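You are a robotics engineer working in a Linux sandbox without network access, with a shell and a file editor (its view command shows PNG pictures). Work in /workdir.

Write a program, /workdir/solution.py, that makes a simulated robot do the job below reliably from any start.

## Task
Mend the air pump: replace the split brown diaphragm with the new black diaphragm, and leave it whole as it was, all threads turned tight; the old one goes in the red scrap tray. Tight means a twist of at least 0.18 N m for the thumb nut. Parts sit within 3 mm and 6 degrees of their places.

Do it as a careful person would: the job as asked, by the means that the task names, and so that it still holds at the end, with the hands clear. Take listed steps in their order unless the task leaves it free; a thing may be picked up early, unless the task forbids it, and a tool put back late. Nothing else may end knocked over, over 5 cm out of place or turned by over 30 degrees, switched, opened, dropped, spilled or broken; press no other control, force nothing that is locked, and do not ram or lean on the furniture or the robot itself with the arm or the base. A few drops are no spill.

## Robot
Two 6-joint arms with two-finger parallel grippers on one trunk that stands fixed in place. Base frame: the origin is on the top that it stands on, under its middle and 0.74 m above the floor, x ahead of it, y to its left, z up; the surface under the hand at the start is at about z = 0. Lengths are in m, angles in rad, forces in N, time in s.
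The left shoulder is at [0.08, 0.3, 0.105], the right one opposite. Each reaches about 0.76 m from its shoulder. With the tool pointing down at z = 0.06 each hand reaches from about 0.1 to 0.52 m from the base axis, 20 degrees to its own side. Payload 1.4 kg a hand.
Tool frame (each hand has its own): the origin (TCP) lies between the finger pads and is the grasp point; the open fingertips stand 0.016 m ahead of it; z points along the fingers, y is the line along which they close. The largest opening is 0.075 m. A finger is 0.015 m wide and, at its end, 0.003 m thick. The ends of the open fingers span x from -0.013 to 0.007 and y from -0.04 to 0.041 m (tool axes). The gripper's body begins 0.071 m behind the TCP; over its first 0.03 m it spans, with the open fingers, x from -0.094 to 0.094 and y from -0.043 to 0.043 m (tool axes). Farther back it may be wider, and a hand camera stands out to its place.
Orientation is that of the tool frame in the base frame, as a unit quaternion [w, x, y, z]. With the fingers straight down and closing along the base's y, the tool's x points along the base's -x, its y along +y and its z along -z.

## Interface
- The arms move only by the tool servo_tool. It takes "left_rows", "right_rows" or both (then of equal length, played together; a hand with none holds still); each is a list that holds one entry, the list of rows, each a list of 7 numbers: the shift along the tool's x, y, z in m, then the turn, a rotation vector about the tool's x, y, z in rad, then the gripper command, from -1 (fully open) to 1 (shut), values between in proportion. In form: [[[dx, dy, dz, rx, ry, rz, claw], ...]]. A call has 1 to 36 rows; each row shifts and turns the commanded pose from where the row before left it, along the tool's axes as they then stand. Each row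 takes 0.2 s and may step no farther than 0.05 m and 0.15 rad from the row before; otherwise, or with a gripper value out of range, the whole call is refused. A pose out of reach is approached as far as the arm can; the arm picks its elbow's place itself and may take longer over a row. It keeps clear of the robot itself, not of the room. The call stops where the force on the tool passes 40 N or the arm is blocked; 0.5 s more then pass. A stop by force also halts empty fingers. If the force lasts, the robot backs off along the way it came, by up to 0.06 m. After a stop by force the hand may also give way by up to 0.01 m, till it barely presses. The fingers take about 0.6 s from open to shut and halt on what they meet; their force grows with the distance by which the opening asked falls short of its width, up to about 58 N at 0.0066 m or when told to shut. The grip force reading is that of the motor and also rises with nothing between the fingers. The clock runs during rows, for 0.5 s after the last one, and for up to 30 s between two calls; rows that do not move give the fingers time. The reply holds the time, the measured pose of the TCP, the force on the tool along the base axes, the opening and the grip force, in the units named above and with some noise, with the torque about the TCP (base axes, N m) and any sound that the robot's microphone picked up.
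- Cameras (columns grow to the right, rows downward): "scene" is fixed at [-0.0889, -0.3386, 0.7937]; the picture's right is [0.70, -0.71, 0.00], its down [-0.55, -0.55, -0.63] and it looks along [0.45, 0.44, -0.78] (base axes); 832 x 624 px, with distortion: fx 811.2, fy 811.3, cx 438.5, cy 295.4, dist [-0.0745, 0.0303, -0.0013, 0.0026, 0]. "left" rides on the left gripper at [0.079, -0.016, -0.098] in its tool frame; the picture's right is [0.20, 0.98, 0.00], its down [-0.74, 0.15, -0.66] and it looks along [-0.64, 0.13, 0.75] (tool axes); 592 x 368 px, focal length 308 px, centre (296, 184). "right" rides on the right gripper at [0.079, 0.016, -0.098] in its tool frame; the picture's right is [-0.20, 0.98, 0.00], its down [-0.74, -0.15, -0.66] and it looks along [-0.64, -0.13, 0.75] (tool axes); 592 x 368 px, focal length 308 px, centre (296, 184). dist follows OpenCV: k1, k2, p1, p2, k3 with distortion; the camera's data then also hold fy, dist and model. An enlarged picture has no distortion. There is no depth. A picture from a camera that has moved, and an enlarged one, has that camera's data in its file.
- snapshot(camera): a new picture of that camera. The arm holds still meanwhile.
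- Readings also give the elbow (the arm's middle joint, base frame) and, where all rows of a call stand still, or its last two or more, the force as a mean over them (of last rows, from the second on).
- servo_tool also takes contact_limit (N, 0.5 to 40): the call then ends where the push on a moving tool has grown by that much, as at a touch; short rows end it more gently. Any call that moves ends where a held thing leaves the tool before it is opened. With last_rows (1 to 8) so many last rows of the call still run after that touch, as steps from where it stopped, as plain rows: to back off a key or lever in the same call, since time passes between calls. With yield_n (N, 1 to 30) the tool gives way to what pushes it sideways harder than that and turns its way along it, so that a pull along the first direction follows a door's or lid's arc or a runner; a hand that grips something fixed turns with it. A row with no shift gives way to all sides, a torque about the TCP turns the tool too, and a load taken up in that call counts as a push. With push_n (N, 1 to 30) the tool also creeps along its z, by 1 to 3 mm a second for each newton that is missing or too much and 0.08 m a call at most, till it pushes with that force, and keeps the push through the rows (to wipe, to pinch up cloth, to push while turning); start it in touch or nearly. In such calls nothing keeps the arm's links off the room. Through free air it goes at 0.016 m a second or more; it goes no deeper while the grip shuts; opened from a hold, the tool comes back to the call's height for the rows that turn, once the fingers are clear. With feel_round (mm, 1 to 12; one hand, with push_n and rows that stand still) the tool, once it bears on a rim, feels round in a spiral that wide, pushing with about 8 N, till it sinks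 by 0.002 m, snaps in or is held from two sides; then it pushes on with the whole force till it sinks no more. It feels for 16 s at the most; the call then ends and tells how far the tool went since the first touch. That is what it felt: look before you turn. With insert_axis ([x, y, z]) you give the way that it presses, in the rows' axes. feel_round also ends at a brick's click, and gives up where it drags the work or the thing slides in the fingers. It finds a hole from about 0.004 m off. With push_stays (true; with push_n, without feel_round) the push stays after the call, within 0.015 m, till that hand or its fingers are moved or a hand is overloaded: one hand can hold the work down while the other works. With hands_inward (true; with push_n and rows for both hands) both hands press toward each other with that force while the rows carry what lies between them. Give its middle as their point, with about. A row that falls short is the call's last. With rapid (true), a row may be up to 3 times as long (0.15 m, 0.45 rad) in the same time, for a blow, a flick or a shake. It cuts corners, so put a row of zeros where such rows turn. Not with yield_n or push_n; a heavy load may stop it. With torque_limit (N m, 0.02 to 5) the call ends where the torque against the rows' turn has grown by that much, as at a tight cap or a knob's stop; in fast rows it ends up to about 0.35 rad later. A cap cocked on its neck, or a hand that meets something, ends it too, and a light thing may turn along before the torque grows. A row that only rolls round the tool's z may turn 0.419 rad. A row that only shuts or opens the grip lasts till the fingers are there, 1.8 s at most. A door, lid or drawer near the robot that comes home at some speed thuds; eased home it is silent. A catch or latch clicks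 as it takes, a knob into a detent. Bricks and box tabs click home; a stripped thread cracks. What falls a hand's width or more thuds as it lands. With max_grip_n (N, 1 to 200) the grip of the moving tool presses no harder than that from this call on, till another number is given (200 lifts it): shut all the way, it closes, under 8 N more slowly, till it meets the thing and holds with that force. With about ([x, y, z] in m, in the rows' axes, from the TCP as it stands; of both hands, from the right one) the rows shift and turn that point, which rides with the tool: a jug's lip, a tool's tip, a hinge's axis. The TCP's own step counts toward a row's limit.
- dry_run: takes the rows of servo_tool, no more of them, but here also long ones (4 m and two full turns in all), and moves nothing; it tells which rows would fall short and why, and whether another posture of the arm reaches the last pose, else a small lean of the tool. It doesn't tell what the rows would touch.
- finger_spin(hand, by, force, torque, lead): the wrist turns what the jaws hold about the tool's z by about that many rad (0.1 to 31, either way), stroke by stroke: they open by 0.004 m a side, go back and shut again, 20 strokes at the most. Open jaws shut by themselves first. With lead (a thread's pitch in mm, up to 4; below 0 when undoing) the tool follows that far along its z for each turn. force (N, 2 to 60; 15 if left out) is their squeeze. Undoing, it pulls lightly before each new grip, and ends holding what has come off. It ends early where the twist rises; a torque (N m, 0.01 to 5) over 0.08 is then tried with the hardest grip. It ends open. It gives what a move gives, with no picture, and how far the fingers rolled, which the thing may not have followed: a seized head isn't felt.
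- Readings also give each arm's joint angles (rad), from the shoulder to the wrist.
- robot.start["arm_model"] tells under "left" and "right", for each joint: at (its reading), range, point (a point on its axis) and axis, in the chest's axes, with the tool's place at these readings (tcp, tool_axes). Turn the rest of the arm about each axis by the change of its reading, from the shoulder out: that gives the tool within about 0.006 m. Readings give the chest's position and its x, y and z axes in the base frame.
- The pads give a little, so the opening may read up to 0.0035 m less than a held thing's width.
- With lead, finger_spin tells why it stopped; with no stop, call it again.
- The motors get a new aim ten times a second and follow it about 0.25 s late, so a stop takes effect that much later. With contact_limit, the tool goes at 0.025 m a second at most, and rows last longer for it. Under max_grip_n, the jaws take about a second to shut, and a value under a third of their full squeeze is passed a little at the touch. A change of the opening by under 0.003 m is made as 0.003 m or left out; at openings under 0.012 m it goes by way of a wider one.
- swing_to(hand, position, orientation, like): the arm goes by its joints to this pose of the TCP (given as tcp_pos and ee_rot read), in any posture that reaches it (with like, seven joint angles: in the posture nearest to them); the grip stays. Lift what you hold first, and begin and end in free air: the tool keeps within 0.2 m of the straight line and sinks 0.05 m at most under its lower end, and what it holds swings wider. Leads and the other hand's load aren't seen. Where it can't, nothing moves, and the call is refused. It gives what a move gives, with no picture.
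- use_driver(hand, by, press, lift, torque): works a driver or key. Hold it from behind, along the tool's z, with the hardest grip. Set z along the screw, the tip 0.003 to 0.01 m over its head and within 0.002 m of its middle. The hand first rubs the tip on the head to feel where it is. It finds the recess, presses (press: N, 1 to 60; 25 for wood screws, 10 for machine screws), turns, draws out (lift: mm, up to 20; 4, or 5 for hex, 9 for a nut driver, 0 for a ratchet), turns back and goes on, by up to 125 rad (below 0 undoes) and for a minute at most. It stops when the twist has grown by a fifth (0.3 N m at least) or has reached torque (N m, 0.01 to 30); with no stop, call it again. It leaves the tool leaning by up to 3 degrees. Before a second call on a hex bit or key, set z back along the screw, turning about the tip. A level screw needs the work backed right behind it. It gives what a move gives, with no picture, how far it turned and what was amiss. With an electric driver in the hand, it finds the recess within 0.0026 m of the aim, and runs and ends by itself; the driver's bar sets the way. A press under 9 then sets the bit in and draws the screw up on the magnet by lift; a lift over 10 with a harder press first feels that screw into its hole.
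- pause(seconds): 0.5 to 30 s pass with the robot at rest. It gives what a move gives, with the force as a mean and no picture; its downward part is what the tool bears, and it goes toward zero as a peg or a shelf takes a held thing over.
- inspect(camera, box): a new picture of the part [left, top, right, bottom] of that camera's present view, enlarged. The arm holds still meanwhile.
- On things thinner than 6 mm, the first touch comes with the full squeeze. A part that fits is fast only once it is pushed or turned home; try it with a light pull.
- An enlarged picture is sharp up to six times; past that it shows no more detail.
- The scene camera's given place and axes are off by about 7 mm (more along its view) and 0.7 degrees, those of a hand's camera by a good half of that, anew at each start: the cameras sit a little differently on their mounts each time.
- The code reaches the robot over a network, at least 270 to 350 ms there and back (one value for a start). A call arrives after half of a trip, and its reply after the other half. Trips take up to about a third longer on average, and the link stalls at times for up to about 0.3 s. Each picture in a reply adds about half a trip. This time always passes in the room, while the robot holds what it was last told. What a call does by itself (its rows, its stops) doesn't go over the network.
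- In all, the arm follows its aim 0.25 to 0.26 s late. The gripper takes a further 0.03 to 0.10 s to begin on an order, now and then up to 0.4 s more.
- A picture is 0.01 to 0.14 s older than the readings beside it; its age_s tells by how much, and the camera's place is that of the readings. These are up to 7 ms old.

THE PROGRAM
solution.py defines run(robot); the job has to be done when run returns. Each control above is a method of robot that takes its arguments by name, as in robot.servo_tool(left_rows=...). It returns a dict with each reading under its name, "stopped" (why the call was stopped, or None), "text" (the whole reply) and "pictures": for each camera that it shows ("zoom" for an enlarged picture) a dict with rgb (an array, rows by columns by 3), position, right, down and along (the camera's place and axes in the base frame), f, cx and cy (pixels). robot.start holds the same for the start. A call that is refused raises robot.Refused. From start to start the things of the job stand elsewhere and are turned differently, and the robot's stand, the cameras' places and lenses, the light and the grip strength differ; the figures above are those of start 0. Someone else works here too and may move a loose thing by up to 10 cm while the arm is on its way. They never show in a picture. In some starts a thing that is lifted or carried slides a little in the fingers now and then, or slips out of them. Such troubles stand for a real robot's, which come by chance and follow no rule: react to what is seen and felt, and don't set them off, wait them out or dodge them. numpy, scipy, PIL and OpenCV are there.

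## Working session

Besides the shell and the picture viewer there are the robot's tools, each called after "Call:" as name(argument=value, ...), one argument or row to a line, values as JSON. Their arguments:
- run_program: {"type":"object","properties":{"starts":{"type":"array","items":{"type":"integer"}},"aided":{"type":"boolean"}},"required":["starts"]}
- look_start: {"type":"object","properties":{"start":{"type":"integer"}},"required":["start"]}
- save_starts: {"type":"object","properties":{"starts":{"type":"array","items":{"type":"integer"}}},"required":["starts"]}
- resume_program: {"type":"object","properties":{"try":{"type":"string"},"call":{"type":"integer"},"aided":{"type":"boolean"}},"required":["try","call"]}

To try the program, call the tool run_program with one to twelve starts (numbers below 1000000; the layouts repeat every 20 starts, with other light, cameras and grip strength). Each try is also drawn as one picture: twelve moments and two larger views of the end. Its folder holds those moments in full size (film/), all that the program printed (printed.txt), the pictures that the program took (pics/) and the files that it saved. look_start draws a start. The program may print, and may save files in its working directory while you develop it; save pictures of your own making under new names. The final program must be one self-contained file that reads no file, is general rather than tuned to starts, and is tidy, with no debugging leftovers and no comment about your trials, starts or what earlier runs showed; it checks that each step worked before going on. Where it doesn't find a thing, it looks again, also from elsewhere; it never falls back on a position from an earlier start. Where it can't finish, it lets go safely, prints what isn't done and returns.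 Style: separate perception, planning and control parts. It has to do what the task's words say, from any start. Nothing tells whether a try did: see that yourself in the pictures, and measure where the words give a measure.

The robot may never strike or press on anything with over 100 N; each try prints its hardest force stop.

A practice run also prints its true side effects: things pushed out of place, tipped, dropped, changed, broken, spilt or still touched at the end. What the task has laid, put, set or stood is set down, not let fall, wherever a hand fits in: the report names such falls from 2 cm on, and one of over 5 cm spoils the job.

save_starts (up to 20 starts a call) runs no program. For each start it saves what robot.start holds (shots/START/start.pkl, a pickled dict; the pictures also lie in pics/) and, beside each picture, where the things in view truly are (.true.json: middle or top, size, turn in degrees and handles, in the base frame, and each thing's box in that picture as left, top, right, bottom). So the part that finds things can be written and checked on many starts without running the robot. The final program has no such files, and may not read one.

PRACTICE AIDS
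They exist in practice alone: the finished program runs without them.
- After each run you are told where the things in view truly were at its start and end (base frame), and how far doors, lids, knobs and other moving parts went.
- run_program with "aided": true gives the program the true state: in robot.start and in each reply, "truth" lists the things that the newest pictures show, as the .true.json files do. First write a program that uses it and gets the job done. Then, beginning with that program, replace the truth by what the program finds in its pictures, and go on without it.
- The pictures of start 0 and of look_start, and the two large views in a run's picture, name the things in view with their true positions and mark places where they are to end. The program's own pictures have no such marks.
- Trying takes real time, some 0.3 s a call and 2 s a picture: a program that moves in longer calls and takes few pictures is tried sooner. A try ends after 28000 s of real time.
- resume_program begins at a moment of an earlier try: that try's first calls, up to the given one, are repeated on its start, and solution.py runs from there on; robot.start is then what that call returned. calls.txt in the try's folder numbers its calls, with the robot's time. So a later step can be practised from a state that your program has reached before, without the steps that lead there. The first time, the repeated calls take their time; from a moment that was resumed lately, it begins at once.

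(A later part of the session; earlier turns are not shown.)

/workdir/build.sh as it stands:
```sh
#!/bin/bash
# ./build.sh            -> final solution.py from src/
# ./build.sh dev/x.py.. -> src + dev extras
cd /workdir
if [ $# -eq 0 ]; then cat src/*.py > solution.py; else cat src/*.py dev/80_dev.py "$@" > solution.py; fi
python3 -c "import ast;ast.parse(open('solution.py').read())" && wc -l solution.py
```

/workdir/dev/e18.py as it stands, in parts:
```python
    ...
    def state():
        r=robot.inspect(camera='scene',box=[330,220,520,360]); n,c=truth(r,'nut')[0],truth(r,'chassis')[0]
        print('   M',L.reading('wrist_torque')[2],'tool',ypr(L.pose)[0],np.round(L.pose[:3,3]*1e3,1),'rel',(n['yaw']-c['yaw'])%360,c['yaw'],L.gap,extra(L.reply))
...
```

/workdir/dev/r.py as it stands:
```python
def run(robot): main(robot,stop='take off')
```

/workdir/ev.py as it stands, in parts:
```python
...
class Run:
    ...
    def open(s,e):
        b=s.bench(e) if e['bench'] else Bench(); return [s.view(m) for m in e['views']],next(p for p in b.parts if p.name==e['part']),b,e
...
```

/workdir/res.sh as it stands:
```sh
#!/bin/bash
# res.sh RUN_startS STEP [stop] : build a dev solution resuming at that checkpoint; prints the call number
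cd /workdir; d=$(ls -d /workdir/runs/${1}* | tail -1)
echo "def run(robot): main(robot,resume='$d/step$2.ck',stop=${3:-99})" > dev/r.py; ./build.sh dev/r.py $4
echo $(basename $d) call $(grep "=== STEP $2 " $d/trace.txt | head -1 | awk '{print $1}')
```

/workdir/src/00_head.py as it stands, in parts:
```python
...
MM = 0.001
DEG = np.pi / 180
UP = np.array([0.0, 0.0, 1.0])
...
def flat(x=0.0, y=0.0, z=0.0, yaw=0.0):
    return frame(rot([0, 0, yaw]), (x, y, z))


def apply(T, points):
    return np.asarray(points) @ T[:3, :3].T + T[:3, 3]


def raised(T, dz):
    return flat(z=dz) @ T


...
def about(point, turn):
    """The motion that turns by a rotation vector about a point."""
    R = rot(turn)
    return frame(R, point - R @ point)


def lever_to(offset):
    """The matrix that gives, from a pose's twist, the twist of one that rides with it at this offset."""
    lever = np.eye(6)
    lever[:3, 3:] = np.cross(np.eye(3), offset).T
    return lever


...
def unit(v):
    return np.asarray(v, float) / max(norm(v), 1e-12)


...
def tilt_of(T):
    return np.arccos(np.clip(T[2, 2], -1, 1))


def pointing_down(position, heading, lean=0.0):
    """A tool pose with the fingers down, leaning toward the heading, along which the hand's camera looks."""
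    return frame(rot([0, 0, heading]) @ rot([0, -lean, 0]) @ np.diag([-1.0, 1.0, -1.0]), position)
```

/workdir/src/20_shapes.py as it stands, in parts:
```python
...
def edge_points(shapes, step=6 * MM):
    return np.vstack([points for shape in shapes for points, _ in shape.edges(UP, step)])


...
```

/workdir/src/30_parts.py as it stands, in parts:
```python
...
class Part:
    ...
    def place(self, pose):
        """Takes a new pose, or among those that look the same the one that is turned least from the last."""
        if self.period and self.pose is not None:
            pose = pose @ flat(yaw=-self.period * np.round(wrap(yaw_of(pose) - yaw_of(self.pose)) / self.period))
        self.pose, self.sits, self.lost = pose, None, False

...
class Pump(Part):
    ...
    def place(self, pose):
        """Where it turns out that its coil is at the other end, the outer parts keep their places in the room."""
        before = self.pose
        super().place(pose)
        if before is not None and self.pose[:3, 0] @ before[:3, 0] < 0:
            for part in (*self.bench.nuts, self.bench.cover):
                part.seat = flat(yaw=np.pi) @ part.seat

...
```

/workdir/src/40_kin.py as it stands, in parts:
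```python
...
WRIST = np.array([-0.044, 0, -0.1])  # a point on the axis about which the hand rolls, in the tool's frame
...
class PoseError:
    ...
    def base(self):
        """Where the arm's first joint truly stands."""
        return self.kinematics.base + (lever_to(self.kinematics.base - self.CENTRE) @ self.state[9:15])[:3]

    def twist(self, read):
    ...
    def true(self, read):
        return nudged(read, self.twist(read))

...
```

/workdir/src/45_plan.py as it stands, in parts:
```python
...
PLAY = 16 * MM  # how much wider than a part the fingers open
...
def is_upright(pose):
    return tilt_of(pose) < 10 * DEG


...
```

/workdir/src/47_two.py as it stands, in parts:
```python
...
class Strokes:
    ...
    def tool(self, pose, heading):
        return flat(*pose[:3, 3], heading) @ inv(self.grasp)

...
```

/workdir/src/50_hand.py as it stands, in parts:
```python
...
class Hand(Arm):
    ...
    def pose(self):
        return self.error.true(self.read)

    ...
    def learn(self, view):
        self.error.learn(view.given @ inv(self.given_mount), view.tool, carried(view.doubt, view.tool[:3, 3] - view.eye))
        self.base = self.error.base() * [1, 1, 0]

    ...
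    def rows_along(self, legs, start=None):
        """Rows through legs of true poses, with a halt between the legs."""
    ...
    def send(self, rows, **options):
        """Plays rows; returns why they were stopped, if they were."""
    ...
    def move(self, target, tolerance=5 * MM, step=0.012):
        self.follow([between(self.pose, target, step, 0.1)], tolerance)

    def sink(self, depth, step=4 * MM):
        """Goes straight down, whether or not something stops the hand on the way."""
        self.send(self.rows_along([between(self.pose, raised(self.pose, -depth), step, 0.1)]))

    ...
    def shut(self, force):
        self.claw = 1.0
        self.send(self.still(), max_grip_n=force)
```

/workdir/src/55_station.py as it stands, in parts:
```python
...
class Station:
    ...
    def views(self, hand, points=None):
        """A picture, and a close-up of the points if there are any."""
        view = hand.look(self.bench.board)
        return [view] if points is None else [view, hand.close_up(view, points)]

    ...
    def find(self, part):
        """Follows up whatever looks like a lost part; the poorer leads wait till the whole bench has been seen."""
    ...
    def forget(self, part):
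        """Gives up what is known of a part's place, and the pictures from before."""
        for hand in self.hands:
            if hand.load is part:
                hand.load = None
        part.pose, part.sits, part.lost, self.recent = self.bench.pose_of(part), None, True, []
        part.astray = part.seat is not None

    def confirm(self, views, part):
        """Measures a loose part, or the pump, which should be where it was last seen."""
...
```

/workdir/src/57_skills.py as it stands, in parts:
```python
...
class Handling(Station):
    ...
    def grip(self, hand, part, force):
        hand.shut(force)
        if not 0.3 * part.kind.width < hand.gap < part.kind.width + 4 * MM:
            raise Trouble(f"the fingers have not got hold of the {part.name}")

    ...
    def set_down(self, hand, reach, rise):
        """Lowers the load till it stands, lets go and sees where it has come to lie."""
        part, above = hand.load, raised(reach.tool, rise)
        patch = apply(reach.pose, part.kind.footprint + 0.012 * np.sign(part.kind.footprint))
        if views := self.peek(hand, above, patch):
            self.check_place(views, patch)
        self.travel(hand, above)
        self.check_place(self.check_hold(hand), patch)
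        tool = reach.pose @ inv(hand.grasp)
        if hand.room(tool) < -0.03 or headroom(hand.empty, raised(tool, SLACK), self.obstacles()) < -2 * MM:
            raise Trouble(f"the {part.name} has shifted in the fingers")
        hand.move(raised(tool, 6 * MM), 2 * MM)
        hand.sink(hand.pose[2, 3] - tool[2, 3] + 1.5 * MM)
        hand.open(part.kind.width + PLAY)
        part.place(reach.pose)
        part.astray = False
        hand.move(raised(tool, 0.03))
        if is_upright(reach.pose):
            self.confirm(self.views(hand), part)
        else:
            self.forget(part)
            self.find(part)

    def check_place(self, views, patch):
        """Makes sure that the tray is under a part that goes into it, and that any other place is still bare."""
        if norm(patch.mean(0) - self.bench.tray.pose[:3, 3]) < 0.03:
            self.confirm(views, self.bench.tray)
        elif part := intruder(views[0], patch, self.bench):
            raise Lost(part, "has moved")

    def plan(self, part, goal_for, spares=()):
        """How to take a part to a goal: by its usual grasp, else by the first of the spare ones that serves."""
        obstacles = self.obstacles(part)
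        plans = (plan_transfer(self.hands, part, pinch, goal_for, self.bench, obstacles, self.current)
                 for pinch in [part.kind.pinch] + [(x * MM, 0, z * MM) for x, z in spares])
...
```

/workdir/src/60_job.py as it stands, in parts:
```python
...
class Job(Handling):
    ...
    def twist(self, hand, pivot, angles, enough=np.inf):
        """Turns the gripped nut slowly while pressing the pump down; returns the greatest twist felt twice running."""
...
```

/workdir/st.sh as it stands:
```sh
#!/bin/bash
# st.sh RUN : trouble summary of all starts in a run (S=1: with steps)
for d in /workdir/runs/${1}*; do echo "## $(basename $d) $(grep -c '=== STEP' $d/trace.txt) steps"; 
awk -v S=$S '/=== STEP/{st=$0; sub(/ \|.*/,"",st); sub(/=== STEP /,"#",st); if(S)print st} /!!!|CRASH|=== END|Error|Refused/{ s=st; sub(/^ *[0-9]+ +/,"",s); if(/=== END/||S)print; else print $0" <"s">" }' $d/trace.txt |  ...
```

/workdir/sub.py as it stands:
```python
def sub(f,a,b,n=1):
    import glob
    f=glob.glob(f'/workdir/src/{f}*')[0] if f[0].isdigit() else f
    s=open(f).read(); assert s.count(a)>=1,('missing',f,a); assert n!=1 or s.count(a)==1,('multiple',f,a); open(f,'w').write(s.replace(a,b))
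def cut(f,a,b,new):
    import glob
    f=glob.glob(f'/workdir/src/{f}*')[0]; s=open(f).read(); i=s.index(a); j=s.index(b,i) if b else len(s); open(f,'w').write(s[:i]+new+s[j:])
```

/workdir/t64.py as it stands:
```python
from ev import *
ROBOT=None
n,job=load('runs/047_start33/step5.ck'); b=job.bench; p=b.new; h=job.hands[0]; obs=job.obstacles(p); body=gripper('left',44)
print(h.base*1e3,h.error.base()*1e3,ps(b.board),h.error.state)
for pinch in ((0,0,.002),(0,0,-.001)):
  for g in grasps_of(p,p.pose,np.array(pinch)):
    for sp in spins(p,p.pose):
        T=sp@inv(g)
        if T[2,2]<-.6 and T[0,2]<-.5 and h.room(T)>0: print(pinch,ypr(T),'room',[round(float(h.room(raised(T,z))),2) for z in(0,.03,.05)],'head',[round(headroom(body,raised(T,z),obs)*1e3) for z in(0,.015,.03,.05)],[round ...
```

```bash
cd /workdir && python3 - <<'EOF'
from sub import *
sub('40','''        """Where the arm's first joint truly stands."""
        return self.kinematics.base + (lever_to(self.kinematics.base - self.CENTRE) @ self.state[9:15])[:3]
''','''        """Where the arm's foot seems to stand, to judge by the hand's true pose near it."""
        foot = self.kinematics.base
        return (foot + self.twist(pointing_down(foot + [0.14, 0, 0], 0))[:3]) * [1, 1, 0]
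''')
sub('50','self.base = self.error.base() * [1, 1, 0]','self.base = self.error.base()')
sub('57','''        hand.sink(hand.pose[2, 3] - tool[2, 3] + 1.5 * MM)
        hand.open(part.kind.width + PLAY)
        part.place(reach.pose)
        part.astray = False
        hand.move(raised(tool, 0.03))
        if is_upright(reach.pose):
            self.confirm(self.views(hand), part)
        else:
            self.forget(part)
            self.find(part)
''','''        hand.sink(hand.pose[2, 3] - tool[2, 3] + 1.5 * MM)
        if 20 * DEG < tilt_of(reach.pose) < 70 * DEG:
            self.tip_upright(hand, reach.pose)
        hand.open(part.kind.width + PLAY)
        part.place(reach.pose)
        part.astray = False
        hand.move(raised(hand.pose, 0.03))
        if is_upright(reach.pose):
            self.confirm(self.views(hand), part)
        else:
            self.forget(part)

    def tip_upright(self, hand, pose):
        """Rolls a tilted part over the edge that it stands on, so that it swivels in a light grip."""
        part, start = hand.load, hand.pose
        points = apply(pose, edge_points(part.shapes, 1 * MM))
        edge, pinch = points[points[:, 2].argmin()], apply(pose, part.kind.pinch)
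        turn = unit(np.cross(pose[:3, 2], UP)) * tilt_of(pose)
        shifts = [apply(about(edge, turn * share), pinch) - pinch - 3 * MM * UP for share in np.linspace(0, 0.9, 10)]
        hand.shut(4)
        hand.send(hand.rows_along([[flat(*shift) @ start for shift in shifts]]))
''')
EOF
sed -i 's/^n,job=load/n,job=load/; s/^print(h.base/h.base=h.error.base(); obs=job.obstacles(p); print(h.base/' t64.py; python3 t64.py | cut -c1-130;  ./res.sh 047_start31 6 "'take off'"
```

```text
[ 51.26 297.43   0.  ] [ 51.26 297.43   0.  ] (309.3,102.8,0.0) y-91.2 t0.0 [-0.02 -0.01  0.02  0.05 -0.01 -0.   -0.02 -0.04 -0.05
(0, 0, 0.002) [ 1.4 35.   0. ] room [0.28, 0.15, 0.06] head [3, 3, 3, 16] [3, 7, 3, 7, 7] [ 4.15  3.86 -9.9   0.41 -2.8  -1.46]
(0, 0, 0.002) [ 1.4 38.   0. ] room [0.26, 0.13, 0.04] head [2, 9, 10, 17] [2, 7, 7, 7, 7] [  3.47   3.84 -10.61   0.41  -2.76  -1
(0, 0, 0.002) [ 1.4 41.   0. ] room [0.25, 0.12, 0.03] head [0, 13, 16, 21] [0, 7, 7, 7, 7] [  2.75   3.82 -11.26   0.4   -2.72  -
(0, 0, -0.001) [ 1.4 35.   0. ] room [0.27, 0.14, 0.05] head [4, 5, 5, 18] [4, 9, 5, 9, 9] [ 4.17  3.82 -9.89  0.41 -2.81 -1.46]
(0, 0, -0.001) [ 1.4 38.   0. ] room [0.25, 0.12, 0.03] head [4, 9, 12, 20] [4, 9, 9, 9, 9] [  3.48   3.79 -10.59   0.41  -2.77  -
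(0, 0, -0.001) [ 1.4 41.   0. ] room [0.23, 0.1, 0.02] head [2, 14, 19, 23] [2, 9, 9, 9, 9] [  2.77   3.77 -11.25   0.4   -2.73  -
2594 solution.py
047_start31 call 98
```

```bash
cd /workdir && python3 - <<'EOF'
from sub import *
sub('40','''        """Where the arm's foot seems to stand, to judge by the hand's true pose near it."""
        foot = self.kinematics.base
        return (foot + self.twist(pointing_down(foot + [0.14, 0, 0], 0))[:3]) * [1, 1, 0]
''','''        """Where the arm's foot seems to stand, to judge by the wrist's true place near it."""
        near = pointing_down(self.kinematics.base + [0.14, 0, 0], 0)
        return (self.kinematics.base + apply(self.true(near), WRIST) - apply(near, WRIST)) * [1, 1, 0]
''')
sub('57','''            self.forget(part)

''','''            self.forget(part)
            self.find(part)

''')
EOF
python3 t64.py | cut -c1-110; echo "def run(robot): main(robot,stop='take off')" > dev/r.py && ./build.sh dev/r.py
```

```text
[ 56.94 298.84   0.  ] [ 56.94 298.84   0.  ] (309.3,102.8,0.0) y-91.2 t0.0 [-0.02 -0.01  0.02  0.05 -0.01 -0.
(0, 0, 0.002) [ 1.4 35.   0. ] room [0.28, 0.15, 0.06] head [-3, -3, 0, 12] [3, 7, -3, 7, 7] [ 4.15  3.86 -9.9
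(0, 0, 0.002) [ 1.4 38.   0. ] room [0.26, 0.13, 0.04] head [2, 4, 4, 17] [2, 7, 4, 7, 7] [  3.47   3.84 -10.6
(0, 0, 0.002) [ 1.4 41.   0. ] room [0.25, 0.12, 0.03] head [0, 9, 11, 18] [0, 7, 7, 7, 7] [  2.75   3.82 -11.
(0, 0, -0.001) [ 1.4 35.   0. ] room [0.27, 0.14, 0.05] head [-1, -1, 2, 14] [4, 9, -1, 9, 9] [ 4.17  3.82 -9.
(0, 0, -0.001) [ 1.4 38.   0. ] room [0.25, 0.12, 0.03] head [4, 5, 6, 19] [4, 9, 6, 9, 9] [  3.48   3.79 -10.
(0, 0, -0.001) [ 1.4 41.   0. ] room [0.23, 0.1, 0.02] head [2, 9, 13, 21] [2, 9, 9, 9, 9] [  2.77   3.77 -11.
2595 solution.py
```

Call:
run_program(
  starts=[31,33,53],
  aided=true,
)

```text
start 31: the program ran to its end; ended at 101 s after 45 calls; force stops 0; side effects: none; picture: runs/048_start31/film.png
truly, at the start (base frame, m): air pump chassis middle [0.327, -0.166, 0.043], turned -62.0 degrees; air pump cover middle [0.327, -0.166, 0.049], turned -62.0 degrees; thumb nut middle [0.296, -0.108, 0.075], turned -62.0 degrees; thumb nut middle [0.358, -0.224, 0.075], turned -62.0 degrees; orange towel middle [0.439, 0.369, 0.022], its own corners [[0.529, 0.38, 0.003], [0.446, 0.469, 0.003], [0.355, 0.48, 0.022], [0.358, 0.241, 0.005]], 30% lying open; red scrap tray middle [0.315, -0.331, 0.02], turned -89.0 degrees; grey project board middle [0.37, -0.115, 0.005], turned -89.0 degrees; air pump leaflet middle [0.642, -0.058, 0.133], turned -91.0 degrees
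truly, at the end (base frame, m): air pump chassis middle [0.327, -0.166, 0.043], turned -62.0 degrees; air pump cover middle [0.327, -0.166, 0.049], turned -62.0 degrees; new black diaphragm middle [0.19, 0.05, 0.01], turned 97.0 degrees; thumb nut middle [0.296, -0.108, 0.075], turned -62.0 degrees; thumb nut middle [0.358, -0.224, 0.075], turned -62.0 degrees; red scrap tray middle [0.315, -0.331, 0.02], turned -89.0 degrees; orange towel middle [0.439, 0.369, 0.022], its own corners [[0.529, 0.38, 0.003], [0.446, 0.469, 0.003], [0.355, 0.48, 0.022], [0.358, 0.241, 0.005]], 30% lying open; grey project board middle [0.37, -0.115, 0.005], turned -89.0 degrees; folded teal t-shirt middle [0.179, -0.869, 0.029], turned -89.0 degrees; folded teal t-shirt middle [0.196, -0.864, 0.009], turned -91.0 degrees

start 33: the program ran to its end; ended at 239 s after 142 calls; force stops 0; side effects: none; picture: runs/048_start33/film.png
truly, at the start (base frame, m): air pump chassis middle [0.232, 0.058, 0.043], turned -112.0 degrees; air pump cover middle [0.232, 0.058, 0.049], turned -112.0 degrees; new black diaphragm middle [0.144, 0.306, 0.01], turned -122.0 degrees; thumb nut middle [0.256, 0.119, 0.075], turned -112.0 degrees; thumb nut middle [0.207, -0.003, 0.075], turned -112.0 degrees; scrap top [0.239, -0.111, 0.013], turned -93.0 degrees; grey project board middle [0.31, 0.101, 0.005], turned -93.0 degrees; air pump leaflet middle [0.585, 0.1, 0.133], turned -90.0 degrees; red scrap tray middle [0.239, -0.111, 0.02], turned -93.0 degrees; orange towel middle [0.389, 0.569, 0.022], its own corners [[0.479, 0.58, 0.003], [0.396, 0.669, 0.003], [0.305, 0.68, 0.022], [0.308, 0.441, 0.005]], 30% lying open; cream laundry basket middle [0.54, -0.635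, 0.045], turned 90.0 degrees; teal t-shirt middle [0.544, -0.658, 0.046], its own corners (two of the hem, then the upper outer ends) [[0.662, -0.655, 0.007], [0.533, -0.676, 0.005], [0.63, -0.528, 0.006], [0.622, -0.722, 0.005]], the middle of its top edge [0.428, -0.627, 0.007], 13% lying open
truly, at the end (base frame, m): air pump chassis middle [0.232, 0.058, 0.043], turned -112.0 degrees; air pump cover middle [0.232, 0.058, 0.049], turned -112.0 degrees; new black diaphragm middle [0.144, 0.306, 0.01], turned -122.0 degrees; thumb nut middle [0.256, 0.119, 0.075], turned -112.0 degrees; thumb nut middle [0.207, -0.003, 0.075], turned -112.0 degrees; orange towel middle [0.389, 0.569, 0.022], its own corners [[0.479, 0.58, 0.003], [0.396, 0.669, 0.003], [0.305, 0.68, 0.022], [0.308, 0.441, 0.005]], 30% lying open; folded teal t-shirt middle [0.129, -0.669, 0.029], turned -89.0 degrees; folded teal t-shirt middle [0.146, -0.664, 0.009], turned -91.0 degrees; red scrap tray middle [0.239, -0.111, 0.02], turned -93.0 degrees; cream laundry basket middle [0.54, -0.635, 0.045], turned 90.0 degrees; grey project board middle [0.31, 0.101, 0.005], turned -93.0 degrees; teal t-shirt middle [0.544, -0.658, 0.046], its own corners (two of the hem, then the upper outer ends) [[0.662, -0.655, 0.007], [0.533, -0.676, 0.005], [0.63, -0.528, 0.006], [0.622, -0.722, 0.005]], the middle of its top edge [0.428, -0.627, 0.007], 13% lying open

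start 53: the program ran to its end; ended at 224 s after 137 calls; force stops 0; side effects: none; picture: runs/048_start53/film.png
truly, at the start (base frame, m): air pump chassis middle [0.232, 0.058, 0.043], turned -112.0 degrees; air pump cover middle [0.232, 0.058, 0.049], turned -112.0 degrees; new black diaphragm middle [0.144, 0.306, 0.01], turned -122.0 degrees; thumb nut middle [0.256, 0.119, 0.075], turned -112.0 degrees; thumb nut middle [0.207, -0.003, 0.075], turned -112.0 degrees; scrap top [0.239, -0.111, 0.013], turned -93.0 degrees; grey project board middle [0.31, 0.101, 0.005], turned -93.0 degrees; air pump leaflet middle [0.585, 0.1, 0.133], turned -90.0 degrees; red scrap tray middle [0.239, -0.111, 0.02], turned -93.0 degrees; orange towel middle [0.389, 0.569, 0.022], its own corners [[0.479, 0.58, 0.003], [0.396, 0.669, 0.003], [0.305, 0.68, 0.022], [0.308, 0.441, 0.005]], 30% lying open; cream laundry basket middle [0.54, -0.635, 0.045], turned 90.0 degrees; teal t-shirt middle [0.544, -0.658, 0.046], its own corners (two of the hem, then the upper outer ends) [[0.662, -0.655, 0.007], [0.533, -0.676, 0.005], [0.63, -0.528, 0.006], [0.622, -0.722, 0.005]], the middle of its top edge [0.428, -0.627, 0.007], 13% lying open
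truly, at the end (base frame, m): air pump chassis middle [0.232, 0.058, 0.043], turned -112.0 degrees; air pump cover middle [0.232, 0.058, 0.049], turned -112.0 degrees; new black diaphragm middle [0.144, 0.306, 0.01], turned -122.0 degrees; thumb nut middle [0.256, 0.119, 0.075], turned -112.0 degrees; thumb nut middle [0.207, -0.003, 0.075], turned -112.0 degrees; orange towel middle [0.389, 0.569, 0.022], its own corners [[0.479, 0.58, 0.003], [0.396, 0.669, 0.003], [0.305, 0.68, 0.022], [0.308, 0.441, 0.005]], 30% lying open; folded teal t-shirt middle [0.129, -0.669, 0.029], turned -89.0 degrees; folded teal t-shirt middle [0.146, -0.664, 0.009], turned -91.0 degrees; red scrap tray middle [0.239, -0.111, 0.02], turned -93.0 degrees; cream laundry basket middle [0.54, -0.635, 0.045], turned 90.0 degrees; teal t-shirt middle [0.544, -0.658, 0.046], its own corners (two of the hem, then the upper outer ends) [[0.662, -0.655, 0.007], [0.533, -0.676, 0.005], [0.63, -0.528, 0.006], [0.622, -0.722, 0.005]], the middle of its top edge [0.428, -0.627, 0.007], 13% lying open; grey project board middle [0.31, 0.101, 0.005], turned -93.0 degrees
```

```bash
cd /workdir && ./st.sh 048
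```

```text
## 048_start31 15 steps
 44 no hand can move new diaphragm. <#5 stand new diaphragm in a free place>
 44 no hand can move new diaphragm. <#6 stand new diaphragm in a free place>
 44 no hand can move new diaphragm. <#7 stand new diaphragm in a free place>
 44 no hand can move new diaphragm. <#8 stand new diaphragm in a free place>
 44 no hand can move new diaphragm. <#9 stand new diaphragm in a free place>
 44 no hand can move new diaphragm. <#10 stand new diaphragm in a free place>
 44 no hand can move new diaphragm. <#11 stand new diaphragm in a free place>
 44 no hand can move new diaphragm. <#12 stand new diaphragm in a free place>
 44 no hand can move new diaphragm. <#13 stand new diaphragm in a free place>
 44 no hand can move new diaphragm. <#14 stand new diaphragm in a free place>
 45 === END UNDONE stand new diaphragm in a free place real 97s cpu 22s sim 101s
## 048_start33 15 steps
 57 left hand does not get to its place. <#5 stand new diaphragm in a free place>
 66 left hand does not get to its place. <#6 stand new diaphragm in a free place>
 75 left hand does not get to its place. <#7 stand new diaphragm in a free place>
 85 left hand does not get to its place. <#8 stand new diaphragm in a free place>
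 94 left hand does not get to its place. <#9 stand new diaphragm in a free place>
 103 left hand does not get to its place. <#10 stand new diaphragm in a free place>
 113 left hand does not get to its place. <#11 stand new diaphragm in a free place>
 122 left hand does not get to its place. <#12 stand new diaphragm in a free place>
 131 left hand does not get to its place. <#13 stand new diaphragm in a free place>
 140 left hand does not get to its place. <#14 stand new diaphragm in a free place>
 142 === END UNDONE stand new diaphragm in a free place real 220s cpu 32s sim 239s
## 048_start53 15 steps
 51 left hand does not get to its place. <#5 stand new diaphragm in a free place>
 60 left hand does not get to its place. <#6 stand new diaphragm in a free place>
 69 left hand does not get to its place. <#7 stand new diaphragm in a free place>
 79 left hand does not get to its place. <#8 stand new diaphragm in a free place>
 88 left hand does not get to its place. <#9 stand new diaphragm in a free place>
 98 left hand does not get to its place. <#10 stand new diaphragm in a free place>
 107 left hand does not get to its place. <#11 stand new diaphragm in a free place>
 116 left hand does not get to its place. <#12 stand new diaphragm in a free place>
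 125 left hand does not get to its place. <#13 stand new diaphragm in a free place>
 135 left hand does not get to its place. <#14 stand new diaphragm in a free place>
 137 === END UNDONE stand new diaphragm in a free place real 193s cpu 29s sim 223s
```

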